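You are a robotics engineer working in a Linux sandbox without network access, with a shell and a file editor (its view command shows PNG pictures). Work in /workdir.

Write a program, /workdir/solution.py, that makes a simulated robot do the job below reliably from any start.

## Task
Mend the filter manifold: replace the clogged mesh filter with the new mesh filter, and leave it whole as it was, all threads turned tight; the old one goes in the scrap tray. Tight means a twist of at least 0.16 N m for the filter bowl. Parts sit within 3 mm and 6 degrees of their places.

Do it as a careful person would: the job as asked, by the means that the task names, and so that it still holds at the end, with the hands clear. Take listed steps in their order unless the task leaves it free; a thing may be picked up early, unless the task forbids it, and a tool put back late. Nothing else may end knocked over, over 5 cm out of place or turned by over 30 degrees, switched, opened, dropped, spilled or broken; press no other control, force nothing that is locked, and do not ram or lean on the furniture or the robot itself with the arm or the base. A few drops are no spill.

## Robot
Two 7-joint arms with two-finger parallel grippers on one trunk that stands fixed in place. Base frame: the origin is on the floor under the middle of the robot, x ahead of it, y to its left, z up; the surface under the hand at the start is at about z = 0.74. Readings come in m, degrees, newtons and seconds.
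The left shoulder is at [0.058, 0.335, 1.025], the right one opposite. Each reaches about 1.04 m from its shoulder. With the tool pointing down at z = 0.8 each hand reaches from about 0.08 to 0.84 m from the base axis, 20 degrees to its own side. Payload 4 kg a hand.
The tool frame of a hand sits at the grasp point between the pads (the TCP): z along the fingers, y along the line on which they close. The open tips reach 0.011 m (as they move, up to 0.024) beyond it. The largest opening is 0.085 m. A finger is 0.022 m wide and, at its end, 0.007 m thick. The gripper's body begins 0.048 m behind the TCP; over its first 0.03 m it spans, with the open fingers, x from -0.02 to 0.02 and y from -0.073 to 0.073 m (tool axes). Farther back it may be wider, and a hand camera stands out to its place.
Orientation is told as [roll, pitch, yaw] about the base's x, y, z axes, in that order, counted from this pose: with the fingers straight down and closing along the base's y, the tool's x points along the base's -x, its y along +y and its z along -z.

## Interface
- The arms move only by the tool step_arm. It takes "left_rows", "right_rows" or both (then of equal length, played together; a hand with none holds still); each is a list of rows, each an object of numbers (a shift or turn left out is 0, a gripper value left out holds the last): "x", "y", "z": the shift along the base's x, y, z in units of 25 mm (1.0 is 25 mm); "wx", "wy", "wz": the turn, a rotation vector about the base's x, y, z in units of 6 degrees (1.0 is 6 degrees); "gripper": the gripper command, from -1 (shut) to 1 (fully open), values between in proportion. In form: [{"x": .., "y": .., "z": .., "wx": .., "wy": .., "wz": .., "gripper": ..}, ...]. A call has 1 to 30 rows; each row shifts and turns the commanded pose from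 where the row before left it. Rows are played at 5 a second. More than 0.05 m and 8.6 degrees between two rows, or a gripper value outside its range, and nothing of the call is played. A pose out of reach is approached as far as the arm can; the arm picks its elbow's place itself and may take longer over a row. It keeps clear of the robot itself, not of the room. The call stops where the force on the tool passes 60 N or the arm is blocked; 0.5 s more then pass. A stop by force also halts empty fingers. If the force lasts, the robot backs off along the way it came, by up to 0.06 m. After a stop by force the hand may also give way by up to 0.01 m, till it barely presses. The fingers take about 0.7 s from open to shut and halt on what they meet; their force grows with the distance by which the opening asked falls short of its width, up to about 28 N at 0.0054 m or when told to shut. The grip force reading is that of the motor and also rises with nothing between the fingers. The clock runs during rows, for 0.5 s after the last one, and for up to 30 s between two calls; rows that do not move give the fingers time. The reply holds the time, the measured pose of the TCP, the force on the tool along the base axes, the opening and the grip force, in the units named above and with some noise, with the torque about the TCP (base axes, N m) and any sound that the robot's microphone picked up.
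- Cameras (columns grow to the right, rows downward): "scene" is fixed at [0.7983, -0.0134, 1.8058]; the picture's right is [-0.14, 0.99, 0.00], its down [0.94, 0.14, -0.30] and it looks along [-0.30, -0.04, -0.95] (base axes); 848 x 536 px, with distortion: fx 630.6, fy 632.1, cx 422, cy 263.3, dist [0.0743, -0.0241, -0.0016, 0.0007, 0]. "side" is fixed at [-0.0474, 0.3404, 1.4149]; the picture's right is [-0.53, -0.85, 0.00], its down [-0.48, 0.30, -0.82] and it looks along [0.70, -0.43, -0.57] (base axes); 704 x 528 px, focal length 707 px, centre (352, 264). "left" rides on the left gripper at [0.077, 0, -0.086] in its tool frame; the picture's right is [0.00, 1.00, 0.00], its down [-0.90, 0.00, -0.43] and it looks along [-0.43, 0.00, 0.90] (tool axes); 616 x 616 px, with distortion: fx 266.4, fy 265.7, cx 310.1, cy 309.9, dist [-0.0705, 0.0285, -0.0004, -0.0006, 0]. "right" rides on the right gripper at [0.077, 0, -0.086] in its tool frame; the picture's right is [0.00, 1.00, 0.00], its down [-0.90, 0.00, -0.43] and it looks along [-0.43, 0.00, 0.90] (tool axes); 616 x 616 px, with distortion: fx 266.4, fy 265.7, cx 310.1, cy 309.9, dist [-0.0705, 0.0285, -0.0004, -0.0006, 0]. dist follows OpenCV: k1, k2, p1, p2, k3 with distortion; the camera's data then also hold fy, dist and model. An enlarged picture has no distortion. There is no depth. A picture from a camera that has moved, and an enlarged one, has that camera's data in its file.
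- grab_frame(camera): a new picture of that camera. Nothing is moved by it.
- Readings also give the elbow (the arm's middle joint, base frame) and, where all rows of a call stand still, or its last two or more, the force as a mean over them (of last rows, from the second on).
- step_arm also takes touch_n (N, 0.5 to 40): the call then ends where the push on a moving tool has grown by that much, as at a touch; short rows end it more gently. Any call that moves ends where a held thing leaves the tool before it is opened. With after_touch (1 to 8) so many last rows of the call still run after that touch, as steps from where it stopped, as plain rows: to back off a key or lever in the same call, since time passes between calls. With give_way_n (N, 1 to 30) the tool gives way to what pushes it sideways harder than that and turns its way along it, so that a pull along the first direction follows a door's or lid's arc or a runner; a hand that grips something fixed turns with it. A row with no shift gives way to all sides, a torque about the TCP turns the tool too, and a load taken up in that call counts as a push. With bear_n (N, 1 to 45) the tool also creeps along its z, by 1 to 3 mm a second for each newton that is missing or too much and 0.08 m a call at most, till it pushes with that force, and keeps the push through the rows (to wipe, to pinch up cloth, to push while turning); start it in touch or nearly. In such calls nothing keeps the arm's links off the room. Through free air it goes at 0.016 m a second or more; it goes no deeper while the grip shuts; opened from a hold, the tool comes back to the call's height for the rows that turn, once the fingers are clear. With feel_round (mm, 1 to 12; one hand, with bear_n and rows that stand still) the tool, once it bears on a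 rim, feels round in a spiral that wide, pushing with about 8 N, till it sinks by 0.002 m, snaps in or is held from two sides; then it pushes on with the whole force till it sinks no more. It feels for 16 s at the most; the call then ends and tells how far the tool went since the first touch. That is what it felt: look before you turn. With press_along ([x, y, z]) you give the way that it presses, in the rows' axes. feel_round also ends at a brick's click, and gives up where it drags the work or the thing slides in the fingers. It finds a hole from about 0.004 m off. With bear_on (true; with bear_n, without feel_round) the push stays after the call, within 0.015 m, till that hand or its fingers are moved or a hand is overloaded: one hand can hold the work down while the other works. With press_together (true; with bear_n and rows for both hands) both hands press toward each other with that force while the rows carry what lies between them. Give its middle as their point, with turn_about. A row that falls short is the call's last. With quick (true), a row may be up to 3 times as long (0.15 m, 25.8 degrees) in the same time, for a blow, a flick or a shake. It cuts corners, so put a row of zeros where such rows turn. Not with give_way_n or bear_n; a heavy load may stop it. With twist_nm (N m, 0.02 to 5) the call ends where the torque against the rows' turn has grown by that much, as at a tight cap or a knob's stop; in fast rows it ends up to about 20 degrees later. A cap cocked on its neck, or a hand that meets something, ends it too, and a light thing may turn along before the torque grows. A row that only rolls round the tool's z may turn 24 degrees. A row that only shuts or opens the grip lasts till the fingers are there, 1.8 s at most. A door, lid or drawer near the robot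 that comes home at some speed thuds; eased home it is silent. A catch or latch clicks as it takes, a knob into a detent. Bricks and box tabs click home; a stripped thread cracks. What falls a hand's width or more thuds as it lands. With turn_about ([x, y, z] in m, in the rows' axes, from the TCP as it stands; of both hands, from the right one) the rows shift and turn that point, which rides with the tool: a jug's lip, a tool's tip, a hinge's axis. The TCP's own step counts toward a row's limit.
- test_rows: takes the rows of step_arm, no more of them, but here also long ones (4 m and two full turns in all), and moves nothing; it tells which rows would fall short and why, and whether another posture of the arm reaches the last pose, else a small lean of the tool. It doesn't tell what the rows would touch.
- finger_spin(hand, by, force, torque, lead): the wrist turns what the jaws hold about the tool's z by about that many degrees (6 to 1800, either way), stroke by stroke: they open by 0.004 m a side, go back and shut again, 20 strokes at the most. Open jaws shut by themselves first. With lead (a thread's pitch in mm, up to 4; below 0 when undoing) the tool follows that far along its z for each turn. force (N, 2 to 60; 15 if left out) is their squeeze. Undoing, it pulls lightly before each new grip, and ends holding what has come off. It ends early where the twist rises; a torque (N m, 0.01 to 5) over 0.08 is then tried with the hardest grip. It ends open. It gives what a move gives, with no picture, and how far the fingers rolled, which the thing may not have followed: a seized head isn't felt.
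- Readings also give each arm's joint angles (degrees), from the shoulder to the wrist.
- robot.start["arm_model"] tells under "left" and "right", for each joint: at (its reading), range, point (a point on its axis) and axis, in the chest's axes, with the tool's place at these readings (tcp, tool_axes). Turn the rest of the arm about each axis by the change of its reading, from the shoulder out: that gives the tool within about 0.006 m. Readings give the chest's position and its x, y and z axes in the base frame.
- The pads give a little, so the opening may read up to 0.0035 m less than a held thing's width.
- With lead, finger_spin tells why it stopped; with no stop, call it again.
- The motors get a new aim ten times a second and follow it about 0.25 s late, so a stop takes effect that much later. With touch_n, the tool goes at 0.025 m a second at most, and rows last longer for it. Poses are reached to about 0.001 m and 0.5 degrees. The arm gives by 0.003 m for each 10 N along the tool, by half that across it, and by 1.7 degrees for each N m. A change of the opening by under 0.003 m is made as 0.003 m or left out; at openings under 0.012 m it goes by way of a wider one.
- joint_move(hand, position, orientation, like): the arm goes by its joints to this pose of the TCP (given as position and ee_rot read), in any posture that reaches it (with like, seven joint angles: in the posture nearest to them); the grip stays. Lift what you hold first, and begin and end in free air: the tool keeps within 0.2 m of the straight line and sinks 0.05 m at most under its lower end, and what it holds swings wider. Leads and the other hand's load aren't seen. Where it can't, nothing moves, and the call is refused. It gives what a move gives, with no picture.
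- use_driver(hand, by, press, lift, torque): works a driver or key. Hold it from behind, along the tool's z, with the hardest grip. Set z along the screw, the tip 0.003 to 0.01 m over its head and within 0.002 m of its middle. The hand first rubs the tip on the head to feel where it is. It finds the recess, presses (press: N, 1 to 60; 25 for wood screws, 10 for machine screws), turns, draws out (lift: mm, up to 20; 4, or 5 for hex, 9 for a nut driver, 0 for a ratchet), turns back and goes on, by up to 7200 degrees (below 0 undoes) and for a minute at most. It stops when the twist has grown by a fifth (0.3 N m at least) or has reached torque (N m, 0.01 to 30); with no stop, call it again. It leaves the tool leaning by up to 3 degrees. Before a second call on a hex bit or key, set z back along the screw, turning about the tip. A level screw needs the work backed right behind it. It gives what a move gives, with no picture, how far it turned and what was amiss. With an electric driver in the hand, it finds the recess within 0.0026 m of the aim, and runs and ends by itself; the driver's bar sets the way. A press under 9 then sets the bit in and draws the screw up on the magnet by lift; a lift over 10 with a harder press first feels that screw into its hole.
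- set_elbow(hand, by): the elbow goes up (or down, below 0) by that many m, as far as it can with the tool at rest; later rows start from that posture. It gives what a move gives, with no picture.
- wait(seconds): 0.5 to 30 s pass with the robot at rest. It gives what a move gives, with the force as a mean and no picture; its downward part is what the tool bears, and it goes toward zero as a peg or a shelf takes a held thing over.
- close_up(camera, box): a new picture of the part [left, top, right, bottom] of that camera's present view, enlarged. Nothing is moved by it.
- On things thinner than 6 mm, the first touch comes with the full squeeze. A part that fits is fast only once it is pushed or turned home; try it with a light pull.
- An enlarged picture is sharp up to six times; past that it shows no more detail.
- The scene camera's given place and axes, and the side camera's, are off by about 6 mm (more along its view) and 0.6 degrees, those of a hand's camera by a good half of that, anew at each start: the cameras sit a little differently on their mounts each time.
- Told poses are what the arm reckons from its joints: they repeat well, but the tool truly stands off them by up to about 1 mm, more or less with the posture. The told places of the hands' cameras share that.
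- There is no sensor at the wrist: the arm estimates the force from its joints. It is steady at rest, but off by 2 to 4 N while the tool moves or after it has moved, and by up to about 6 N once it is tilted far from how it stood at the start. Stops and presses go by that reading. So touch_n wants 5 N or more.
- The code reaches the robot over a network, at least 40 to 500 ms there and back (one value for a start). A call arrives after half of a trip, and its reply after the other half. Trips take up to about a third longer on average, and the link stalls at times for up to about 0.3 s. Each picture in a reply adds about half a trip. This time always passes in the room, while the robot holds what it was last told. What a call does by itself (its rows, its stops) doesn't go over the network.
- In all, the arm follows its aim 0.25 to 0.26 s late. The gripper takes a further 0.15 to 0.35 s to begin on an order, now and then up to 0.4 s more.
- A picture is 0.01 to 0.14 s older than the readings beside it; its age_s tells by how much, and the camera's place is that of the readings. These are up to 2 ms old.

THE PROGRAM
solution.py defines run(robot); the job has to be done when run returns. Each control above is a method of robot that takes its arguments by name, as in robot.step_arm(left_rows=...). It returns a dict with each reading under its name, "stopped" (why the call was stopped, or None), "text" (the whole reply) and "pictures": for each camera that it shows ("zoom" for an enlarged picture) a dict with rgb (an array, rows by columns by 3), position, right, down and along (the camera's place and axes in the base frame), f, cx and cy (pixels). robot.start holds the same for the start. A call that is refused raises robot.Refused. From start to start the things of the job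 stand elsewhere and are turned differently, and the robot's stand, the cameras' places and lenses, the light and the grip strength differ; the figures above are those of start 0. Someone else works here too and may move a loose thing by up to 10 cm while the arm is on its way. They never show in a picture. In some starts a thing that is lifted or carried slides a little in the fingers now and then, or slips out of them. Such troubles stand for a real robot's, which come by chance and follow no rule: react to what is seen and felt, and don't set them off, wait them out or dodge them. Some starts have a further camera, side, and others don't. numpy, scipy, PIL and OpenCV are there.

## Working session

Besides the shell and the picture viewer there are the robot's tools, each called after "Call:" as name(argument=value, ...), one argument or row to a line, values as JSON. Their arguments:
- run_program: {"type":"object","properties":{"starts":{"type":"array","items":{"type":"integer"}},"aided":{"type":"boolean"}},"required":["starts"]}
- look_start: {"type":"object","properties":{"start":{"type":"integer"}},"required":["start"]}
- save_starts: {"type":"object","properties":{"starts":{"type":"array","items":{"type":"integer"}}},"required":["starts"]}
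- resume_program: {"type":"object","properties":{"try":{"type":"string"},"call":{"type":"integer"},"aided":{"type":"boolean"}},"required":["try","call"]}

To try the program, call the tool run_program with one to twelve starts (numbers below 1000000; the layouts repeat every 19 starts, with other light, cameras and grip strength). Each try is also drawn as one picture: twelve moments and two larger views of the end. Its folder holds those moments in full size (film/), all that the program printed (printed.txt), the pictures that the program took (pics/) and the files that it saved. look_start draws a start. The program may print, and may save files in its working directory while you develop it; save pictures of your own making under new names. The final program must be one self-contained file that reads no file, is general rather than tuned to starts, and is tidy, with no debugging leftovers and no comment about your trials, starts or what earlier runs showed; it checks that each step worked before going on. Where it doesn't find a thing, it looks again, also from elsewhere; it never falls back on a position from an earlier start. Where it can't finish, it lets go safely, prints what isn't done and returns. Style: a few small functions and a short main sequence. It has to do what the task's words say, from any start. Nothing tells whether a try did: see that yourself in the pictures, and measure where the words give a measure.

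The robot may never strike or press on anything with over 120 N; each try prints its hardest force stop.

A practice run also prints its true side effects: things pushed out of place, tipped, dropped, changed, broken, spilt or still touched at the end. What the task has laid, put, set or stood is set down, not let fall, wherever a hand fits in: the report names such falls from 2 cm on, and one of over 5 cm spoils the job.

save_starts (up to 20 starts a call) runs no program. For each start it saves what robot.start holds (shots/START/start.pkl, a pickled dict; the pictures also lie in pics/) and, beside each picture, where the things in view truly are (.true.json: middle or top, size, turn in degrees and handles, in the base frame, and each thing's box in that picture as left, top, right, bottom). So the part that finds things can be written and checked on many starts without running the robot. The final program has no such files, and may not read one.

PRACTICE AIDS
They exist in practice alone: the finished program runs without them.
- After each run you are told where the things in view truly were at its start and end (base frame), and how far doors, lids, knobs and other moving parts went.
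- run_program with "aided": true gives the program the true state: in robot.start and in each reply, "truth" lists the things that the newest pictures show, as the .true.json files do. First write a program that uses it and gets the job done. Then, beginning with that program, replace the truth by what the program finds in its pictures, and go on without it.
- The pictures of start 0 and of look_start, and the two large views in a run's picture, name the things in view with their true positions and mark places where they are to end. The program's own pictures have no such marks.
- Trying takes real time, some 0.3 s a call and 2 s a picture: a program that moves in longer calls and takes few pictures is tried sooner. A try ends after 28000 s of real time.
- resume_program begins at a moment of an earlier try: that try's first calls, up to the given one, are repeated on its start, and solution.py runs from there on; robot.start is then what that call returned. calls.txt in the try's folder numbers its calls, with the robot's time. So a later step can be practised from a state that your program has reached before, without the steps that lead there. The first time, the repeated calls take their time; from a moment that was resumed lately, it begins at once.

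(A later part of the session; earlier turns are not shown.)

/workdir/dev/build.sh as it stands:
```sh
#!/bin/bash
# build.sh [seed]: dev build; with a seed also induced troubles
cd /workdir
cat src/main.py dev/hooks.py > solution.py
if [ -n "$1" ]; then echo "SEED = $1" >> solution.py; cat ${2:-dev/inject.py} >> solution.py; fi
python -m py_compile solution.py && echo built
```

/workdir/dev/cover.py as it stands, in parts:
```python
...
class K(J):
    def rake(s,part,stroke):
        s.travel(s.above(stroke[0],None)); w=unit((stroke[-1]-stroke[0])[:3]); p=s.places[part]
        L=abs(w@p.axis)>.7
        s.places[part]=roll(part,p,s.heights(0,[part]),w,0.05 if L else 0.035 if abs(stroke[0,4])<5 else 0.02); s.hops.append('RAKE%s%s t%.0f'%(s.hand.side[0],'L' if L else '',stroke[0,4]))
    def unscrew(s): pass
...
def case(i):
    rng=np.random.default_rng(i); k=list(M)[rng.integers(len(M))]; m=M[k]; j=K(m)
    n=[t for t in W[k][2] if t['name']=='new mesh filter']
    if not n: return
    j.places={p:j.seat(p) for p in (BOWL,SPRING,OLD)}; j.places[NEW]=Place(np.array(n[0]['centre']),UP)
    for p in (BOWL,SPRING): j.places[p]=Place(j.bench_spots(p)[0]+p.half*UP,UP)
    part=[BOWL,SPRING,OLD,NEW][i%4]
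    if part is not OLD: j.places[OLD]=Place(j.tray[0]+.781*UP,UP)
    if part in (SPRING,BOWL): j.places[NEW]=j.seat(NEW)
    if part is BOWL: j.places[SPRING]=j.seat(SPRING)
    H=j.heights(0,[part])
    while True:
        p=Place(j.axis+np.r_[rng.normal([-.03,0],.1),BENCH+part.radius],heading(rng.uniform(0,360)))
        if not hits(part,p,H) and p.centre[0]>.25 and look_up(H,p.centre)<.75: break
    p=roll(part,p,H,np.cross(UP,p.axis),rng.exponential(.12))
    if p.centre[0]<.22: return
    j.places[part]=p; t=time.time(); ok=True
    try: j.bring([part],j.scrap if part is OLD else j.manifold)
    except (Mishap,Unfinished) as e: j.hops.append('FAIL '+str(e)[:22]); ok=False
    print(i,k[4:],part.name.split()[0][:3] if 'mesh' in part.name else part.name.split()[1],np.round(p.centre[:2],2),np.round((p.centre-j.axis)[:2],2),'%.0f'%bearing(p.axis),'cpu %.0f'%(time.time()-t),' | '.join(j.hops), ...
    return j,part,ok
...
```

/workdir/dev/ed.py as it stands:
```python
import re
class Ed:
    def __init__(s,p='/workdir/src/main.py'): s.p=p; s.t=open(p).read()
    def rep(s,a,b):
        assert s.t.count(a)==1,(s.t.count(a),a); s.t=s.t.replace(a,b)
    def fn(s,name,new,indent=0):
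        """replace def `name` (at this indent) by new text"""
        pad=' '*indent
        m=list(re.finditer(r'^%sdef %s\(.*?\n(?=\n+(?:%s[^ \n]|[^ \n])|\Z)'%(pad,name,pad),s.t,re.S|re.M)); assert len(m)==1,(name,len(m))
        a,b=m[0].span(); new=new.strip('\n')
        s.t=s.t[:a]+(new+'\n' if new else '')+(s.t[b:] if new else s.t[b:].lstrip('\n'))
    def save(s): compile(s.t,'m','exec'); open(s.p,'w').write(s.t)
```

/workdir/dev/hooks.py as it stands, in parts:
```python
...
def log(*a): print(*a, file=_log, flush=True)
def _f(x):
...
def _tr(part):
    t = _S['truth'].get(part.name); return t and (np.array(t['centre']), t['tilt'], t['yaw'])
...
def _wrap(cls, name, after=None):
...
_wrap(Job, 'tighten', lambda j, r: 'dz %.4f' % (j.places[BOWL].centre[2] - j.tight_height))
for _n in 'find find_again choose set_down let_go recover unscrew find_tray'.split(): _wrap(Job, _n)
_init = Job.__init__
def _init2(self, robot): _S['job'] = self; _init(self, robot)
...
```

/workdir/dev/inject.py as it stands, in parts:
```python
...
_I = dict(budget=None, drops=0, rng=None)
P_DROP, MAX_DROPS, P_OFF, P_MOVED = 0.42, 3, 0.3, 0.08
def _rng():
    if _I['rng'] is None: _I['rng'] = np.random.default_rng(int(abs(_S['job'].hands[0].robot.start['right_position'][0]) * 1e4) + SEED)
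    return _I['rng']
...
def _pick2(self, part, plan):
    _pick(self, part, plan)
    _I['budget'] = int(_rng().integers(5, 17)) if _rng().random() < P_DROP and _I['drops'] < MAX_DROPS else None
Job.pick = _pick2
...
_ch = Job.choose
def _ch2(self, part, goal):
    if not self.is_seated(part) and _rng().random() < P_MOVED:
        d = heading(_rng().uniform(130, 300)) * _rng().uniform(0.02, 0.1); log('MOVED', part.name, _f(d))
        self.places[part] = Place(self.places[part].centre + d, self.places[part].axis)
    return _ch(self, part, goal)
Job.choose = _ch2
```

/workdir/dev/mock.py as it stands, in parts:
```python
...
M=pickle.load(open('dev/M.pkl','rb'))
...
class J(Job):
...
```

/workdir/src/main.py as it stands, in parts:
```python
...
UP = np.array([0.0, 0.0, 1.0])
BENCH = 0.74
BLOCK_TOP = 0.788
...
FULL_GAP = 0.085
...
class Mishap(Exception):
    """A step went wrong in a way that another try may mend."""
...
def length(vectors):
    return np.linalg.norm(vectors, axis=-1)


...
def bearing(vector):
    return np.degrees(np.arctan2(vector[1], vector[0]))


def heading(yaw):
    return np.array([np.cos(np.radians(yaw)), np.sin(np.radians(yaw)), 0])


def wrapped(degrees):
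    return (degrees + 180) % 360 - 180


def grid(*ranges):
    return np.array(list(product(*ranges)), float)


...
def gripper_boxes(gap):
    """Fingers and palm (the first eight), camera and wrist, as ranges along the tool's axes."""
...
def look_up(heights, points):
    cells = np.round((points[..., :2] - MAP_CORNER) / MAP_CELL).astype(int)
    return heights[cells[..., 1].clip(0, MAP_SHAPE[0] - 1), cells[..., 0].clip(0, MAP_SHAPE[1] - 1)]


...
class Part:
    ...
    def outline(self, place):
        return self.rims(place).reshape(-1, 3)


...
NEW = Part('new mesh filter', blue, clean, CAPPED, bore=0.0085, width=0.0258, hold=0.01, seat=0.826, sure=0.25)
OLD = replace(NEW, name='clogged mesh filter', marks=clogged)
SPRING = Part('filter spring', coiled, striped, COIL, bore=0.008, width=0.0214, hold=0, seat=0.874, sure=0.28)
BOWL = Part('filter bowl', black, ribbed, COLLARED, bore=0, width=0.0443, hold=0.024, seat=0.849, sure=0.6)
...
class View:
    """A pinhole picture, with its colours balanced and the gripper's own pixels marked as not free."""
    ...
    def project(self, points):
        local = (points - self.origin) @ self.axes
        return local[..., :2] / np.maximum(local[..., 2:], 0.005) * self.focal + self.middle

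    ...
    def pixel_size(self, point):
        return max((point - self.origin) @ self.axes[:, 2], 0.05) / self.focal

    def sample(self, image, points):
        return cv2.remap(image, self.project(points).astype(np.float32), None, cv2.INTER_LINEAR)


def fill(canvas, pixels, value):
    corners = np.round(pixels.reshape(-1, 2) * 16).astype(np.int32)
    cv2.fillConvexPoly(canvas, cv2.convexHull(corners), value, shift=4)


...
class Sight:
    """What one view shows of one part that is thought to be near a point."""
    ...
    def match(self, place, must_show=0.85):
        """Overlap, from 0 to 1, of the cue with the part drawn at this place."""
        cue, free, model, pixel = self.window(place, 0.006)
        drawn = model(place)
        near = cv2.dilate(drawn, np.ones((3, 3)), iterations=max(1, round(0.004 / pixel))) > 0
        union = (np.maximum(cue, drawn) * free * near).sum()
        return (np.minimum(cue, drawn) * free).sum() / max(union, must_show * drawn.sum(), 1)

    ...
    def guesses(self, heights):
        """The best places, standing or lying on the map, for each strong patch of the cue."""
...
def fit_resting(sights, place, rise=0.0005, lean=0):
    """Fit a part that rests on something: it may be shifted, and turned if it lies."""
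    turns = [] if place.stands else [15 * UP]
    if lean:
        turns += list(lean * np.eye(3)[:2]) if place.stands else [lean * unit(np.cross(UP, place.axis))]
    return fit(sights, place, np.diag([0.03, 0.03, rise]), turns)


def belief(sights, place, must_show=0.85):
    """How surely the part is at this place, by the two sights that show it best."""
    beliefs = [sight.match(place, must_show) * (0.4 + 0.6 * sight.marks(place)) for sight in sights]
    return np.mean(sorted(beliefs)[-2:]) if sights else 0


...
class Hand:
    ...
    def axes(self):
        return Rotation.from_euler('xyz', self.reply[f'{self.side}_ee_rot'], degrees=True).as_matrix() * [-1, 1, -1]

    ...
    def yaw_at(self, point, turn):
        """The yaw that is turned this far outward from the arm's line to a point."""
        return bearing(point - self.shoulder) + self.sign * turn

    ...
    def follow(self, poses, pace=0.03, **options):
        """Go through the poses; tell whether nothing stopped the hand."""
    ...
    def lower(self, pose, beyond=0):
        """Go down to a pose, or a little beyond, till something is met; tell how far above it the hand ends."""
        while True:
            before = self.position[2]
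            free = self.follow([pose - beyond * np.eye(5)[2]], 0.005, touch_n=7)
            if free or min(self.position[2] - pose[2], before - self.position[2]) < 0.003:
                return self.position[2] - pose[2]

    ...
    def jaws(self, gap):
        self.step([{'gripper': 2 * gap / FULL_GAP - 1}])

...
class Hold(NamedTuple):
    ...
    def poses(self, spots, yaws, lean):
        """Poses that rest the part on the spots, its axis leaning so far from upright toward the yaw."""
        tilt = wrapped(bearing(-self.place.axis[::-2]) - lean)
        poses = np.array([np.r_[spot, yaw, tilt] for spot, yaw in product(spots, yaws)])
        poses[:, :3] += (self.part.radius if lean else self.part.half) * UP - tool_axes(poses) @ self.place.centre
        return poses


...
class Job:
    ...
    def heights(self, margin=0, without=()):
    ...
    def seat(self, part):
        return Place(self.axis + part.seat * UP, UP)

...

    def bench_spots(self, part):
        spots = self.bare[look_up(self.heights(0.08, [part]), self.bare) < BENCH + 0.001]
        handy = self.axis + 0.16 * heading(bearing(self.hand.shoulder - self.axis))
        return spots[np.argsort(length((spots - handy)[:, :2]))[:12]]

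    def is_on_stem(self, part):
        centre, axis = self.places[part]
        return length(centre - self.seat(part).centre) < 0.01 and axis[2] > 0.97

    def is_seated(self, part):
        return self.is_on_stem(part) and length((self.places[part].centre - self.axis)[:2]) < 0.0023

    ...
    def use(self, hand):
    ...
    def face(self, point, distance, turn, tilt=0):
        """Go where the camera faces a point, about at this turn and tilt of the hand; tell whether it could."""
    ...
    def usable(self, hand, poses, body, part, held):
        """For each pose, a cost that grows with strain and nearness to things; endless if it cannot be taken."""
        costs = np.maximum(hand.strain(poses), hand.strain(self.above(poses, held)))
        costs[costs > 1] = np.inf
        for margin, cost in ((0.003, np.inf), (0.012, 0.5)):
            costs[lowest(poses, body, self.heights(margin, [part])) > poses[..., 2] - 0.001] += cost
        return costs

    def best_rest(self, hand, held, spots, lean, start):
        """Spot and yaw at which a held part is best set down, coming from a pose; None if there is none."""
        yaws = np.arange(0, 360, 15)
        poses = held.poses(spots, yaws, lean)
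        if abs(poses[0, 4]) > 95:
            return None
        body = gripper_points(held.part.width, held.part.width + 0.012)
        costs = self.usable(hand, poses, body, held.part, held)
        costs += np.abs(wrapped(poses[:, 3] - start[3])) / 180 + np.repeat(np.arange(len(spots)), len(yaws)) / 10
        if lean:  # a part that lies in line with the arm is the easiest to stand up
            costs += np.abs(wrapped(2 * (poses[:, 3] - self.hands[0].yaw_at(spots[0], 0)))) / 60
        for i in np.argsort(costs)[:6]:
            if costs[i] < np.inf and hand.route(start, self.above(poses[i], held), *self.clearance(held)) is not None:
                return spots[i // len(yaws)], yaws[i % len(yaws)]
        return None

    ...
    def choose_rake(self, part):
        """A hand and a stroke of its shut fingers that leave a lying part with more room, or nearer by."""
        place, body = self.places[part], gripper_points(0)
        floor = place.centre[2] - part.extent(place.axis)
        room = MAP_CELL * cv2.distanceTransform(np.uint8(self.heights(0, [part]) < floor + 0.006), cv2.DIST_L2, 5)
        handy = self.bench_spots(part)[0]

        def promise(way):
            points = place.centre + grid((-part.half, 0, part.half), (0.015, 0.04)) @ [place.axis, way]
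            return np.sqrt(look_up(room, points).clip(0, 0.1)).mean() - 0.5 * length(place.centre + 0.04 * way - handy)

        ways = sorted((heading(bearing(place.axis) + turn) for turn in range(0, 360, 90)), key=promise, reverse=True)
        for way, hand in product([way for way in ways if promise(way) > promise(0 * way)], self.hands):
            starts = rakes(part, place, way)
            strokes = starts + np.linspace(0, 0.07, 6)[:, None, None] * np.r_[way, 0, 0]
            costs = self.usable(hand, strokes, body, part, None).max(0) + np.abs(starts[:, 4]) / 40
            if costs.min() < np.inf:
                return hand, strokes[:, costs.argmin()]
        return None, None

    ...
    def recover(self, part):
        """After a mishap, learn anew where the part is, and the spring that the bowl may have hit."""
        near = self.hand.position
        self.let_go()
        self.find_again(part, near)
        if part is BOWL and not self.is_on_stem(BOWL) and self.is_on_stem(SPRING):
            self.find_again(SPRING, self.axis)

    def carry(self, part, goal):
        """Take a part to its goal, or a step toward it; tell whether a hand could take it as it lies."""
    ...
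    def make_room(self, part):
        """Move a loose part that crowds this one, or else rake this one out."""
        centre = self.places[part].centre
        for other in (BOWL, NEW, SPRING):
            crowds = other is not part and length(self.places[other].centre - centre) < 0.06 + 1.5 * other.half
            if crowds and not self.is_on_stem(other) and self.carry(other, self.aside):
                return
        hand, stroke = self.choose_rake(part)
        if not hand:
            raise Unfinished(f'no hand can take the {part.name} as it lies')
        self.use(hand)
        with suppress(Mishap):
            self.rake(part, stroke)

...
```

```bash
cd /workdir && cat > /tmp/e.py <<'EOF'
import sys; sys.path.insert(0,'dev')
from ed import Ed
e=Ed()
e.rep('''        if lean:  # a part that lies in line with the arm is the easiest to stand up
            costs += np.abs(wrapped(2 * (poses[:, 3] - self.hands[0].yaw_at(spots[0], 0)))) / 60
''','''        if lean:  # a part that lies with its top toward the shoulder is the easiest to stand up
            costs += np.abs(wrapped(poses[:, 3] - self.hands[0].yaw_at(spots[0], 90 + lean))) / 40
''')
e.fn('bench_spots','''
    def bench_spots(self, part):
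        spots = self.bare[look_up(self.heights(0.08, [part]), self.bare) < BENCH + 0.001]
        for place in self.places.values():
            spots = spots if place.stands else spots[length(spots - place.centre) > 0.15]
        handy = self.axis + 0.16 * heading(bearing(self.hands[0].shoulder - self.axis))
        return spots[np.argsort(length((spots - handy)[:, :2]))[:12]]
''',4)
e.rep('< 0.06 + 1.5 * other.half','< 0.04 + 2 * other.half')
e.rep('np.linspace(0, 0.07, 6)','np.linspace(0, 0.05, 5)')
e.rep('grid((-part.half, 0, part.half), (0.015, 0.04))','grid((-part.half, 0, part.half), (0.01, 0.03))')
e.rep("handy = self.bench_spots(part)[0]","handy = self.axis + BENCH * UP - 0.16 * heading(0)")
e.save()
EOF
python /tmp/e.py
sed -i 's/0.05 if L else 0.035 if abs(stroke\[0,4\])<5 else 0.02/0.035 if L else 0.02 if abs(stroke[0,4])<5 else 0.012/' dev/cover.py
(timeout 570 python dev/cover.py "[4,16,17,41,65,69,136,141,156,175]+list(range(70,120))" > /tmp/c1.txt 2>&1 &  timeout 570 python dev/cover.py "range(184,260)" > /tmp/c2.txt 2>&1; wait); cat /tmp/c1.txt /tmp/c2.txt | wc -l; cat /tmp/c1.txt /tmp/c2.txt | grep -E "RAKE|FAIL|rror|L \|" | cut -c1-220
```

```text
135
4 start17 bowl [0.49 0.  ] [-0.08  0.04] -71 cpu 21 rbow t0 y-71>0 o12L | lbow t10 y30>-80 o12 | rbow t0 y-45>0 o12
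16 start11 bowl [ 0.72 -0.06] [0.14 0.07] -71 cpu 16 lbow t20 y-71>20 o12L | lbow t10 y45>-80 o12 | rbow t-10 y-45>-10 o12
65 start2 spring [0.53 0.06] [0.01 0.1 ] -146 cpu 13 RAKEr t0 | lspr t30 y-146>-60 o12 | rspr t10 y-90>10 o12
69 start12 spring [0.65 0.32] [0.07 0.26] -95 cpu 7 FAIL no hand can take the f
136 start9 bowl [0.23 0.05] [-0.3   0.03] 134 cpu 13 rbow t20 y134>20 o12L | lbow t10 y30>-80 o12 | rbow t10 y-105>10 o12
156 start9 bowl [0.65 0.18] [0.13 0.17] 31 cpu 82 RAKElL t0 | RAKElL t0 | RAKElL t0 | RAKElL t0 | RAKElL t0 | RAKElL t0 | RAKElL t0 | RAKElL t0 | RAKElL t0 | RAKElL t0 | RAKElL t0 | RAKElL t0 | RAKElL t0 | FAIL the filte
175 start17 new [0.55 0.11] [-0.02  0.14] 16 cpu 10 RAKEr t0 | lfil t40 y16>-50 o12
72 start9 bowl [ 0.36 -0.09] [-0.17 -0.1 ] -154 cpu 11 rbow t10 y-154>10 o12L | lbow t30 y15>-60 o12 | rbow t0 y-45>0 o12
73 start19 spring [0.51 0.  ] [-0.07  0.04] -52 cpu 5 RAKEr t0 | rspr t-40 y128>50 o12
81 start12 spring [0.67 0.06] [ 0.09 -0.01] 168 cpu 21 rspr t-10 y168>-10 o12L | rspr t-20 y15>70 o12
85 start17 spring [ 0.57 -0.13] [-0.  -0.1] -171 cpu 9 RAKEr t0 | rspr t20 y-171>-70 o12
89 start4 spring [0.46 0.07] [-0.06  0.15] 7 cpu 13 RAKEr t15 | RAKEr t0 | lspr t40 y7>-50 o12
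97 start15 spring [ 0.62 -0.04] [ 0.09 -0.01] -8 cpu 13 rspr t0 y172>0 o12L | rspr t40 y-135>-50 o12
104 start17 bowl [ 0.67 -0.08] [ 0.09 -0.04] -88 cpu 12 RAKEr t0 | rbow t-10 y-88>80 o5 | rbow t0 y-75>0 o12
105 start5 spring [0.61 0.12] [-0.01  0.15] -42 cpu 14 RAKEr t30 | RAKEr t15 | lspr t20 y138>-70 o12
108 start0 bowl [0.61 0.06] [0.04 0.1 ] 172 cpu 14 rbow t-10 y172>-10 o12L | rbow t-40 y150>50 o12
109 start13 spring [0.69 0.01] [ 0.07 -0.01] 119 cpu 22 RAKEr t30 | RAKEr t45 | RAKErL t45 | lspr t-20 y119>70 o5
110 start13 clo [0.61 0.11] [-0.02  0.09] -179 cpu 18 RAKEr t-20 | RAKErL t-20 | rfil t-20 y-179>-20 o12L
113 start5 spring [0.69 0.17] [0.07 0.21] 179 cpu 11 lspr t0 y179>0 o5L | lspr t0 y-165>0 o12L | rspr t40 y-135>-50 o12
184 start8 bowl [0.7  0.01] [ 0.13 -0.  ] -102 cpu 8 RAKEr t15 | rbow t40 y78>-50 o12
189 start8 spring [0.58 0.13] [0.   0.11] -62 cpu 21 rspr t0 y-62>0 o12L | rspr t30 y-150>-60 o12
192 start19 bowl [0.68 0.  ] [0.1  0.04] 34 cpu 9 lbow t10 y34>10 o12L | lbow t-20 y-150>70 o12
193 start14 spring [ 0.44 -0.06] [-0.09 -0.02] 174 cpu 10 rspr t0 y-6>0 o12L | rspr t40 y-165>-50 o12
204 start17 bowl [ 0.68 -0.22] [ 0.11 -0.18] -85 cpu 14 RAKEr t0 | RAKEr t0 | rbow t-40 y-85>50 o12
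205 start11 spring [0.69 0.07] [0.11 0.21] 69 cpu 13 RAKEr t-20 | RAKEr t-20 | rspr t-20 y-111>70 o5
208 start4 bowl [ 0.39 -0.38] [-0.13 -0.29] -163 cpu 19 rbow t10 y-163>10 o12L | rbow t10 y-150>10 o12L | lbow t20 y45>-70 o12
221 start8 spring [0.64 0.02] [0.07 0.  ] 108 cpu 10 RAKEl t30 | rspr t-20 y-72>70 o5
223 start6 new [ 0.61 -0.13] [-0.02 -0.09] -12 cpu 26 rbow t0 y-45>0 o12 | RAKEr t0 | lfil t30 y-12>-60 o5 | rfil t0 y-45>0 o12
226 start4 clo [ 0.75 -0.21] [ 0.23 -0.12] -61 cpu 22 RAKEr t15 | RAKEr t0 | rfil t10 y-61>10 o12L
229 start11 spring [0.69 0.03] [0.12 0.17] 76 cpu 6 RAKErL t-20 | rspr t-40 y-104>50 o12
232 start14 bowl [ 0.28 -0.02] [-0.25  0.01] 125 cpu 18 rbow t30 y125>30 o12L | rbow t10 y-150>10 o12L | lbow t20 y45>-70 o12
236 start11 bowl [ 0.74 -0.11] [0.16 0.03] -96 cpu 14 RAKEr t15 | RAKEr t15 | rbow t40 y84>-50 o5
237 start18 spring [0.76 0.13] [0.18 0.16] -76 cpu 11 RAKEr t30 | RAKEr t30 | lspr t-50 y104>40 o12
240 start4 bowl [ 0.23 -0.12] [-0.3  -0.04] 134 cpu 16 rbow t40 y134>40 o12L | rbow t10 y-180>10 o12L | lbow t20 y45>-70 o12
248 start11 bowl [ 0.73 -0.21] [ 0.16 -0.08] -83 cpu 9 RAKEr t0 | rbow t-20 y-83>70 o5
249 start17 spring [0.65 0.04] [0.07 0.08] 5 cpu 11 rspr t10 y5>10 o12L | lspr t-40 y45>50 o12
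257 start18 spring [0.51 0.15] [-0.07  0.19] -22 cpu 7 RAKEr t15 | rspr t-20 y158>70 o5
```

```bash
cd /workdir && cat > /tmp/e.py <<'EOF'
import sys; sys.path.insert(0,'dev')
from ed import Ed
e=Ed()
e.rep('''        if lean:  # a part that lies with its top toward the shoulder is the easiest to stand up
            costs += np.abs(wrapped(poses[:, 3] - self.hands[0].yaw_at(spots[0], 90 + lean))) / 40
''','''        if lean:  # it should come to lie so that it can be stood up next
            later = poses * [1, 1, 1, 1, 0] + np.array([[[0, 0, 0.01, 0, -lean / 2]], [[0, 0, 0.01, 180, lean / 2]]])
            costs += 3 * self.usable(self.hands[0], later, body, held.part, None).min(0).clip(0, 2)
''')
e.save()
EOF
python /tmp/e.py
(timeout 570 python dev/cover.py "[4,16,136,72,81,97,108,113,13,36,51]" > /tmp/c1.txt 2>&1 &  timeout 570 python dev/cover.py "[189,192,193,208,232,240,249,168,171,183,147]" > /tmp/c2.txt 2>&1; wait); cat /tmp/c1.txt /tmp/c2.txt | cut -c1-220
```

```text
4 start17 bowl [0.49 0.  ] [-0.08  0.04] -71 cpu 18 rbow t0 y-71>0 o12L | rbow t-60 y-45>30 o12
16 start11 bowl [ 0.72 -0.06] [0.14 0.07] -71 cpu 11 lbow t20 y-71>20 o12L | rbow t40 y90>-50 o12
136 start9 bowl [0.23 0.05] [-0.3   0.03] 134 cpu 10 rbow t20 y134>20 o12L | rbow t-50 y-30>40 o12
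72 start9 bowl [ 0.36 -0.09] [-0.17 -0.1 ] -154 cpu 18 rbow t10 y-154>10 o12L | rbow t-60 y-75>30 o12
81 start12 spring [0.67 0.06] [ 0.09 -0.01] 168 cpu 15 rspr t-10 y168>-10 o12L | rspr t-60 y-75>30 o12
97 start15 spring [ 0.62 -0.04] [ 0.09 -0.01] -8 cpu 15 rspr t0 y172>0 o12L | rspr t-40 y-45>50 o12
108 start0 bowl [0.61 0.06] [0.04 0.1 ] 172 cpu 19 rbow t-10 y172>-10 o12L | rbow t-60 y-45>30 o12
113 start5 spring [0.69 0.17] [0.07 0.21] 179 cpu 10 lspr t0 y179>0 o5L | rspr t-60 y-90>30 o12
13 start4 spring [ 0.63 -0.05] [0.1  0.04] -139 cpu 15 rspr t0 y-139>0 o12L | rspr t-50 y-75>40 o12
36 start8 bowl [0.39 0.17] [-0.19  0.16] 101 cpu 16 rbow t0 y101>0 o12L | rbow t-50 y90>40 o12
51 start8 new [0.27 0.06] [-0.3   0.04] 80 cpu 26 lfil t10 y80>10 o12L | rfil t40 y150>-50 o12
189 start8 spring [0.58 0.13] [0.   0.11] -62 cpu 21 rspr t0 y-62>0 o12L | rspr t-60 y-75>30 o12
192 start19 bowl [0.68 0.  ] [0.1  0.04] 34 cpu 10 lbow t10 y34>10 o12L | rbow t-60 y-30>30 o12
193 start14 spring [ 0.44 -0.06] [-0.09 -0.02] 174 cpu 12 rspr t0 y-6>0 o12L | rspr t40 y165>-50 o12
208 start4 bowl [ 0.39 -0.38] [-0.13 -0.29] -163 cpu 10 rbow t10 y-163>10 o12L | rbow t40 y105>-50 o12
232 start14 bowl [ 0.28 -0.02] [-0.25  0.01] 125 cpu 14 rbow t30 y125>30 o12L | rbow t-50 y-45>40 o12
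240 start4 bowl [ 0.23 -0.12] [-0.3  -0.04] 134 cpu 12 rbow t40 y134>40 o12L | rbow t40 y-45>-50 o12
249 start17 spring [0.65 0.04] [0.07 0.08] 5 cpu 14 rspr t10 y5>10 o12L | rspr t-60 y-75>30 o12
168 start8 bowl [ 0.31 -0.34] [-0.27 -0.36] 153 cpu 10 rbow t20 y153>20 o12L | rbow t-60 y-60>30 o12
171 start18 new [ 0.67 -0.03] [0.09 0.  ] 141 cpu 13 rfil t0 y-39>0 o12L | rfil t-40 y-45>50 o12
183 start9 new [ 0.43 -0.01] [-0.09 -0.03] -152 cpu 15 rfil t0 y-152>0 o12L | rfil t40 y-165>-50 o12
147 start12 new [0.39 0.  ] [-0.19 -0.06] 20 cpu 20 rfil t0 y-160>0 o12L | rfil t-60 y-90>30 o12
```

```bash
cd /workdir && cat > /tmp/e.py <<'EOF'
import sys; sys.path.insert(0,'dev')
from ed import Ed
e=Ed()
e.fn('sweep','''
    def sweep(self, part, cells, near, turn):
        """Sights of a part that cover those cells of the bench that the hand can face, outward from a point."""
        point, reach = near, grid(*[(-0.02 - part.half, 0, 0.02 + part.half)] * 2, [0])
        while len(cells):
            order = np.argsort(length(cells - near) + length(cells - point) - self.hand.faces(cells))
            point, cells = cells[order[0]], cells[order[1:]]
            if self.hand.faces(point) or self.face(point, 0.27, turn, 15):
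                view = self.hand.view(point, 0.09 + 3.5 * part.half)
                cells = cells[view.sample(view.free, np.vstack([point, cells])[:, None] + reach).min(1)[1:] < 0.5]
                for other, place in self.places.items():
                    fill(view.free, view.project(other.outline(place)), 0)
                yield Sight(part, view, point)
''',4)
e.fn('candidates','''
    def candidates(self, part, near, heights):
        """Places that look like the part: first round a point, then all over the bench, from ever new sides."""
        right, left = self.hands
        cells, near = grid(np.arange(0.2, 1, 0.05), np.arange(-0.8, 0.81, 0.05), [BENCH]), np.r_[near[:2], BENCH]
        cells = cells[look_up(heights, cells) < BLOCK_TOP + 0.02]
        close, right_side, left_side = length(cells - near) < 0.3, cells[:, 1] < 0.3, cells[:, 1] > 0.1
        for hand, chosen, turn in ((right, close, 45), (right, right_side, 135), (left, left_side, 45),
                                   (right, right_side, 315), (left, left_side, 225)):
            self.use(hand)
            for sight in self.sweep(part, cells[chosen], near, turn):
                places = [fit_resting([sight], place) for place in sight.guesses(heights) if sight.match(place) > 0.3]
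                likely = [place for place in places if sight.match(place) > 0.55 or belief([sight], place) > 0.4]
                yield from sorted(likely, key=lambda place: -belief([sight], place))
''',4)
e.fn('faces','''
    def faces(self, points):
        camera = self.camera()
        central = (np.abs(camera.project(points) - [310, 200]) < [220, 120]).all(-1)
        return central & (np.abs(length(points - camera.origin) - 0.37) < 0.13)
''',4)
e.fn('go_home','''
    def go_home(self):
        self.jaws(FULL_GAP)
        try:
            self.reply = self.robot.joint_move(hand=self.side, position=self.home[:3].tolist(),
                                               orientation=[0, 0, 50 * self.sign], like=[-43, 4, -17, 89, 1, 87, 156])
        except self.robot.Refused:
            self.follow([self.home])
''',4)
e.rep("        self.hand.follow([resting], 0.004)\n","        self.hand.lower(resting)\n")
e.rep('''class Unfinished(''','''class Slip(Mishap):
    """A part has left the jaws."""


class Unfinished(''')
e.rep("raise Mishap(f'the {self.held.part.name} slipped out')","raise Slip(f'the {self.held.part.name} slipped out')")
e.rep('''                self.recover(part)
        return bool(plan)''','''                self.recover(part)
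                if isinstance(mishap, Slip) and goal is self.scrap and goal.has(part):
                    self.carry(part, goal)  # it is to be set down there, not to fall in
        return bool(plan)''')
e.save()
EOF
python /tmp/e.py
python - <<'EOF'
import re
p='/workdir/dev/hooks.py'; t=open(p).read()
t=t.replace("'find find_again choose set_down let_go recover unscrew find_tray'","'find find_again choose choose_rake rake set_down let_go recover unscrew find_tray comes_off'")
t=t.replace("_init = Job.__init__","_wrap(Job, 'feel_axis', lambda j, r: 'seen %s felt %s true %s' % (_f(j.places[BOWL].centre), _f(j.axis), _tr(BOWL) and _f(_tr(BOWL)[0])))\n_init = Job.__init__")
open(p,'w').write(t)
p='/workdir/dev/inject.py'; t=open(p).read()
t=t.replace("    return _ch(self, part, goal)","    if not self.places[part].stands and part not in _I.setdefault('raked', set()):\n        _I['raked'].add(part)\n        if _rng().random() < P_RAKE: log('FORCED no plan'); return None, None\n    return _ch(self, part, goal)")
t=t.replace("P_DROP, MAX_DROPS, P_OFF, P_MOVED = 0.42, 3, 0.3, 0.08","P_DROP, MAX_DROPS, P_OFF, P_MOVED, P_RAKE = 0.45, 3, 0.2, 0.05, 0.6")
t=t.replace("if not self.is_seated(part) and","if not self.is_on_stem(part) and")
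t=t.replace("integers(5, 17)","integers(8, 17)")
open(p,'w').write(t)
EOF
dev/build.sh 2; python -m pyflakes src/main.py; timeout 200 python - <<'EOF'
import sys; sys.path.insert(0,'/workdir/dev')
from mock import *
# dry run of the sweep: how many stations and tiles
m=M['007_start0']; j=J(m); j.places={p:j.seat(p) for p in (BOWL,OLD)}
Hand.go_home=lambda h: h.follow([h.home])
n=dict(v=0,t=0)
for h in j.hands: h.lens=dict(f=266.4,cx=310,cy=310,rgb=np.zeros((616,616,3)))
def view(self,point=None,radius=None):
    c=self.camera(); half=np.clip(radius/c.pixel_size(point),616/12,308); mid=np.clip(c.project(point),half,616-half); k=308/half
    v=View(c.origin,c.axes,c.focal*k,(c.middle-mid+half)*k,np.ones((616,616,3),np.float32),np.ones((616,616),np.float32)); n['v']+=1
    for box in gripper_boxes(self.gap)[:8]: fill(v.free,v.project(self.position+grid(*box)@self.axes.T),0)
    return v
Hand.view=view
main.Sight=lambda *a:None
tr=j.travel
def travel(p): n['t']+=1; path.append(np.round(p[:2],2).tolist()); tr(p)
j.travel=travel
cells=grid(np.arange(0.2,1,0.05),np.arange(-0.8,0.81,0.05),[BENCH]); cells=cells[look_up(j.heights(),cells)<.808]; near=np.array([.5,-.05,BENCH])
for part in (SPRING,NEW):
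  for ch,turn in ((length(cells-near)<.3,45),(cells[:,1]<.3,135)):
    n.update(v=0,t=0); path=[]; t0=j.robot.t; c0=time.time(); list(j.sweep(part,cells[ch],near,turn)); print(part.name,n,round(j.robot.t-t0),'cpu %.0f'%(time.time()-c0),path[:14])
EOF
```

```text
built
filter spring {'v': 21, 't': 3} 8 cpu 1 [[0.45, -0.04], [0.25, -0.15], [0.66, 0.01]]
filter spring {'v': 60, 't': 14} 28 cpu 3 [[0.51, 0.05], [0.55, 0.15], [0.29, 0.12], [0.22, 0.01], [0.41, -0.11], [0.33, -0.26], [0.63, -0.32], [0.76, -0.33], [0.71, -0.66], [0.66, -0.67], [0.6, -0.7], [0.5, -0.64], [0.35, -0.66], [0.8, 0.01]]
new mesh filter {'v': 13, 't': 5} 14 cpu 1 [[0.45, -0.04], [0.25, -0.14], [0.34, 0.16], [0.61, 0.07], [0.56, -0.27]]
new mesh filter {'v': 37, 't': 13} 27 cpu 3 [[0.47, -0.11], [0.4, 0.1], [0.29, 0.17], [0.49, 0.2], [0.68, 0.01], [0.76, -0.13], [0.79, -0.32], [0.66, -0.57], [0.78, -0.77], [0.6, -0.76], [0.45, -0.65], [0.29, -0.38], [0.29, -0.82]]
python3.13: No module named pyflakes
```

Call:
run_program(
  starts=[32,33,34,35,36,37,38,39,40,41,42,43],
  aided=true,
)

```text
start 32: the program ran to its end; ended at 1093 s after 558 calls; force stops 0; side effects: none; picture: runs/013_start32/film.png
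truly, at the start (base frame, m): new mesh filter middle [0.529, -0.175, 0.778], turned -7.0 degrees; filter bowl middle [0.625, 0.015, 0.841], turned -90.0 degrees; scrap tray top [0.645, 0.245, 0.743], turned -90.0 degrees; scrap tray middle [0.645, 0.245, 0.755], turned -90.0 degrees
truly, at the end (base frame, m): new mesh filter middle [0.624, 0.016, 0.826], turned 100.0 degrees; filter spring middle [0.625, 0.015, 0.874], turned -89.0 degrees; filter bowl middle [0.607, -0.126, 0.764], turned -144.0 degrees; clogged mesh filter middle [0.646, 0.219, 0.782], turned -75.0 degrees; scrap tray top [0.645, 0.245, 0.743], turned -90.0 degrees
Trying again: the filter bowl slipped out.
Trying again: the new mesh filter slipped out.
Trying again: the new mesh filter slipped out.
Trying again: something is in the way of the new mesh filter.
Trying again: something is in the way of the new mesh filter.
Trying again: something is in the way of the new mesh filter.
Trying again: something is in the way of the new mesh filter.
Trying again: something is in the way of the new mesh filter.
Trying again: something is in the way of the new mesh filter.
Not done: no hand can take the filter bowl as it lies.

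start 33: the program ran to its end; ended at 815 s after 395 calls; force stops 0; side effects: none; picture: runs/013_start33/film.png
truly, at the start (base frame, m): new mesh filter middle [0.534, -0.131, 0.778], turned -97.0 degrees; filter bowl middle [0.525, -0.035, 0.841], turned -90.0 degrees; scrap tray top [0.545, 0.195, 0.743], turned -90.0 degrees; scrap tray middle [0.545, 0.195, 0.755], turned -90.0 degrees
truly, at the end (base frame, m): new mesh filter middle [0.525, -0.035, 0.826], turned -101.0 degrees; filter bowl middle [0.525, -0.035, 0.841], turned -104.0 degrees; clogged mesh filter middle [0.543, 0.172, 0.757], turned -180.0 degrees; scrap tray top [0.545, 0.196, 0.743], turned -90.0 degrees; scrap tray middle [0.545, 0.196, 0.755], turned -90.0 degrees; leaflet middle [0.852, 0.082, 0.873], turned -85.0 degrees
Trying again: the clogged mesh filter slipped out.
Trying again: the clogged mesh filter slipped out.
Trying again: the clogged mesh filter slipped out.
Trying again: the clogged mesh filter is not at its place.
Done: the new filter is in, the bowl is tight and the old filter is in the scrap tray.

start 34: the program ran to its end; ended at 570 s after 290 calls; force stops 0; side effects: mf bowl is still touched; picture: runs/013_start34/film.png
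truly, at the start (base frame, m): new mesh filter middle [0.387, -0.07, 0.778], turned -49.0 degrees; filter bowl middle [0.525, -0.035, 0.841], turned -90.0 degrees; scrap tray top [0.545, 0.195, 0.743], turned -90.0 degrees; scrap tray middle [0.545, 0.195, 0.755], turned -90.0 degrees
truly, at the end (base frame, m): new mesh filter middle [0.526, -0.035, 0.826], turned -64.0 degrees; filter spring middle [0.524, -0.035, 0.874], turned -90.0 degrees; filter bowl middle [0.191, 0.384, 0.763], turned -48.0 degrees; clogged mesh filter middle [0.521, 0.195, 0.782], turned -89.0 degrees; scrap tray top [0.545, 0.195, 0.743], turned -90.0 degrees; scrap tray middle [0.545, 0.195, 0.755], turned -90.0 degrees; leaflet middle [0.853, -0.007, 0.873], turned -77.0 degrees
Trying again: the filter bowl slipped out.
Trying again: the filter spring is not at its place.
Not done: no hand can take the filter bowl as it lies.

start 35: the program ran to its end; ended at 300 s after 138 calls; force stops 0; side effects: none; picture: runs/013_start35/film.png
truly, at the start (base frame, m): new mesh filter middle [0.618, 0.056, 0.778], turned -55.0 degrees; filter bowl middle [0.525, -0.035, 0.841], turned -90.0 degrees; scrap tray top [0.545, 0.195, 0.743], turned -90.0 degrees; scrap tray middle [0.545, 0.195, 0.755], turned -90.0 degrees
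truly, at the end (base frame, m): new mesh filter middle [0.618, 0.056, 0.778], turned -55.0 degrees; filter bowl middle [0.525, -0.035, 0.849], turned -97.0 degrees; scrap tray top [0.545, 0.195, 0.743], turned -90.0 degrees; scrap tray middle [0.545, 0.195, 0.755], turned -90.0 degrees; leaflet middle [0.841, -0.128, 0.873], turned -98.0 degrees
Trying again: the filter bowl slipped out.
Not done: the jaws do not hold the filter bowl.

start 36: the program ran to its end; ended at 675 s after 338 calls; force stops 0; side effects: none; picture: runs/013_start36/film.png
truly, at the start (base frame, m): new mesh filter middle [0.581, -0.159, 0.778], turned 63.0 degrees; filter bowl middle [0.575, -0.035, 0.841], turned -90.0 degrees; scrap tray top [0.595, 0.195, 0.743], turned -90.0 degrees; scrap tray middle [0.595, 0.195, 0.755], turned -90.0 degrees; leaflet middle [0.79, -0.152, 0.873], turned -85.0 degrees
truly, at the end (base frame, m): new mesh filter middle [0.575, -0.036, 0.826], turned 62.0 degrees; filter bowl middle [0.575, -0.035, 0.841], turned -91.0 degrees; clogged mesh filter middle [0.59, 0.195, 0.757], turned 0.0 degrees; scrap tray top [0.595, 0.196, 0.743], turned -90.0 degrees; leaflet middle [0.79, -0.152, 0.873], turned -85.0 degrees; scrap tray middle [0.595, 0.196, 0.755], turned -90.0 degrees
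Trying again: the clogged mesh filter slipped out.
Trying again: the clogged mesh filter is not at its place.
Trying again: the filter bowl slipped out.
Done: the new filter is in, the bowl is tight and the old filter is in the scrap tray.

start 37: the program ran to its end; ended at 676 s after 308 calls; force stops 0; side effects: none; picture: runs/013_start37/film.png
truly, at the start (base frame, m): new mesh filter middle [0.449, -0.069, 0.778], turned -48.0 degrees; filter bowl middle [0.575, -0.035, 0.841], turned -90.0 degrees; scrap tray top [0.595, 0.195, 0.743], turned -90.0 degrees; scrap tray middle [0.595, 0.195, 0.755], turned -90.0 degrees
truly, at the end (base frame, m): new mesh filter middle [0.575, -0.035, 0.826], turned 0.0 degrees; filter bowl middle [0.575, -0.035, 0.841], turned -91.0 degrees; clogged mesh filter middle [0.596, 0.194, 0.782], turned -60.0 degrees; scrap tray top [0.595, 0.195, 0.743], turned -90.0 degrees; leaflet middle [0.858, 0.037, 0.873], turned -97.0 degrees; scrap tray middle [0.595, 0.195, 0.755], turned -90.0 degrees
Trying again: the new mesh filter is not at its place.
Trying again: the new mesh filter slipped out.
Done: the new filter is in, the bowl is tight and the old filter is in the scrap tray.

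start 38: the program ran to its end; ended at 581 s after 310 calls; force stops 0; side effects: mf bowl on the floor; mf clogged was dropped, not set down; picture: runs/013_start38/film.png
truly, at the start (base frame, m): new mesh filter middle [0.644, -0.089, 0.778], turned 151.0 degrees; filter bowl middle [0.575, -0.035, 0.841], turned -90.0 degrees; scrap tray top [0.595, 0.195, 0.743], turned -90.0 degrees; scrap tray middle [0.595, 0.195, 0.755], turned -90.0 degrees
truly, at the end (base frame, m): new mesh filter middle [0.576, -0.035, 0.826], turned 137.0 degrees; filter spring middle [0.575, -0.035, 0.874], turned -91.0 degrees; filter bowl middle [0.096, -0.505, 0.024], turned -115.0 degrees; clogged mesh filter middle [0.624, 0.198, 0.757], turned -152.0 degrees; scrap tray top [0.595, 0.195, 0.743], turned -90.0 degrees; scrap tray middle [0.595, 0.195, 0.755], turned -90.0 degrees; leaflet middle [0.911, -0.145, 0.873], turned -74.0 degrees
Trying again: the clogged mesh filter slipped out.
Trying again: the filter bowl slipped out.
Not done: no hand can take the filter bowl as it lies.

start 39: the program ran to its end; ended at 1041 s after 433 calls; force stops 0; side effects: none; picture: runs/013_start39/film.png
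truly, at the start (base frame, m): new mesh filter middle [0.704, 0.015, 0.778], turned 133.0 degrees; filter bowl middle [0.625, -0.035, 0.841], turned -90.0 degrees; scrap tray top [0.645, 0.195, 0.743], turned -90.0 degrees
truly, at the end (base frame, m): new mesh filter middle [0.625, -0.035, 0.826], turned 117.0 degrees; filter bowl middle [0.625, -0.035, 0.841], turned 88.0 degrees; clogged mesh filter middle [0.62, 0.169, 0.782], turned -60.0 degrees; scrap tray top [0.645, 0.195, 0.743], turned -90.0 degrees; leaflet middle [0.874, -0.049, 0.873], turned -79.0 degrees; scrap tray middle [0.645, 0.195, 0.755], turned -90.0 degrees
Trying again: the filter bowl slipped out.
Trying again: the filter bowl did not come to rest where it should.
Done: the new filter is in, the bowl is tight and the old filter is in the scrap tray.

start 40: the program ran to its end; ended at 618 s after 314 calls; force stops 0; side effects: mf clogged was dropped, not set down; picture: runs/013_start40/film.png
truly, at the start (base frame, m): new mesh filter middle [0.387, -0.109, 0.778], turned -125.0 degrees; filter bowl middle [0.525, -0.035, 0.841], turned -90.0 degrees; scrap tray top [0.545, 0.195, 0.743], turned -90.0 degrees; scrap tray middle [0.545, 0.195, 0.755], turned -90.0 degrees
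truly, at the end (base frame, m): new mesh filter middle [0.525, -0.036, 0.826], turned -118.0 degrees; filter bowl middle [0.525, -0.035, 0.841], turned -90.0 degrees; clogged mesh filter middle [0.516, 0.189, 0.757], turned -175.0 degrees; scrap tray top [0.545, 0.195, 0.743], turned -90.0 degrees; scrap tray middle [0.545, 0.195, 0.755], turned -90.0 degrees; leaflet middle [0.834, -0.025, 0.873], turned -71.0 degrees
Trying again: the clogged mesh filter slipped out.
Trying again: the filter bowl slipped out.
Done: the new filter is in, the bowl is tight and the old filter is in the scrap tray.

start 41: the program ran to its end; ended at 156 s after 85 calls; force stops 0; side effects: none; picture: runs/013_start41/film.png
truly, at the start (base frame, m): new mesh filter middle [0.703, 0.097, 0.778], turned 17.0 degrees; filter bowl middle [0.675, -0.035, 0.841], turned -90.0 degrees; scrap tray top [0.695, 0.195, 0.743], turned -90.0 degrees
truly, at the end (base frame, m): new mesh filter middle [0.703, 0.097, 0.778], turned 17.0 degrees; filter bowl middle [0.675, -0.035, 0.841], turned -90.0 degrees; scrap tray top [0.695, 0.195, 0.743], turned -90.0 degrees
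Not done: the jaws do not hold the filter bowl.

start 42: the program ran to its end; ended at 3850 s after 1421 calls; force stops 0; side effects: none; picture: runs/013_start42/film.png
truly, at the start (base frame, m): new mesh filter middle [0.459, -0.132, 0.778], turned 12.0 degrees; filter bowl middle [0.525, -0.085, 0.841], turned -90.0 degrees; scrap tray top [0.545, 0.145, 0.743], turned -90.0 degrees; scrap tray middle [0.545, 0.145, 0.755], turned -90.0 degrees
truly, at the end (base frame, m): new mesh filter middle [0.206, -0.33, 0.753], turned 150.0 degrees; filter spring middle [0.374, -0.177, 0.75], turned -93.0 degrees; filter bowl middle [0.238, -0.277, 0.763], turned 52.0 degrees; clogged mesh filter middle [0.544, 0.147, 0.757], turned -165.0 degrees; scrap tray top [0.545, 0.145, 0.743], turned -90.0 degrees
Trying again: the filter bowl slipped out.
Trying again: the clogged mesh filter slipped out.
Trying again: the new mesh filter is not at its place.
Not done: the new mesh filter is nowhere in reach.

start 43: the program ran to its end; ended at 340 s after 154 calls; force stops 0; side effects: none; picture: runs/013_start43/film.png
truly, at the start (base frame, m): new mesh filter middle [0.683, -0.271, 0.778], turned -27.0 degrees; filter bowl middle [0.625, -0.035, 0.841], turned -90.0 degrees; scrap tray top [0.645, 0.195, 0.743], turned -90.0 degrees; scrap tray middle [0.645, 0.195, 0.755], turned -90.0 degrees
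truly, at the end (base frame, m): new mesh filter middle [0.683, -0.271, 0.778], turned -27.0 degrees; filter bowl middle [0.625, -0.035, 0.849], turned -94.0 degrees; scrap tray top [0.645, 0.195, 0.743], turned -90.0 degrees; scrap tray middle [0.645, 0.195, 0.755], turned -90.0 degrees; leaflet middle [0.936, 0.04, 0.873], turned -95.0 degrees
Trying again: the filter bowl slipped out.
Not done: the jaws do not hold the filter bowl.
```

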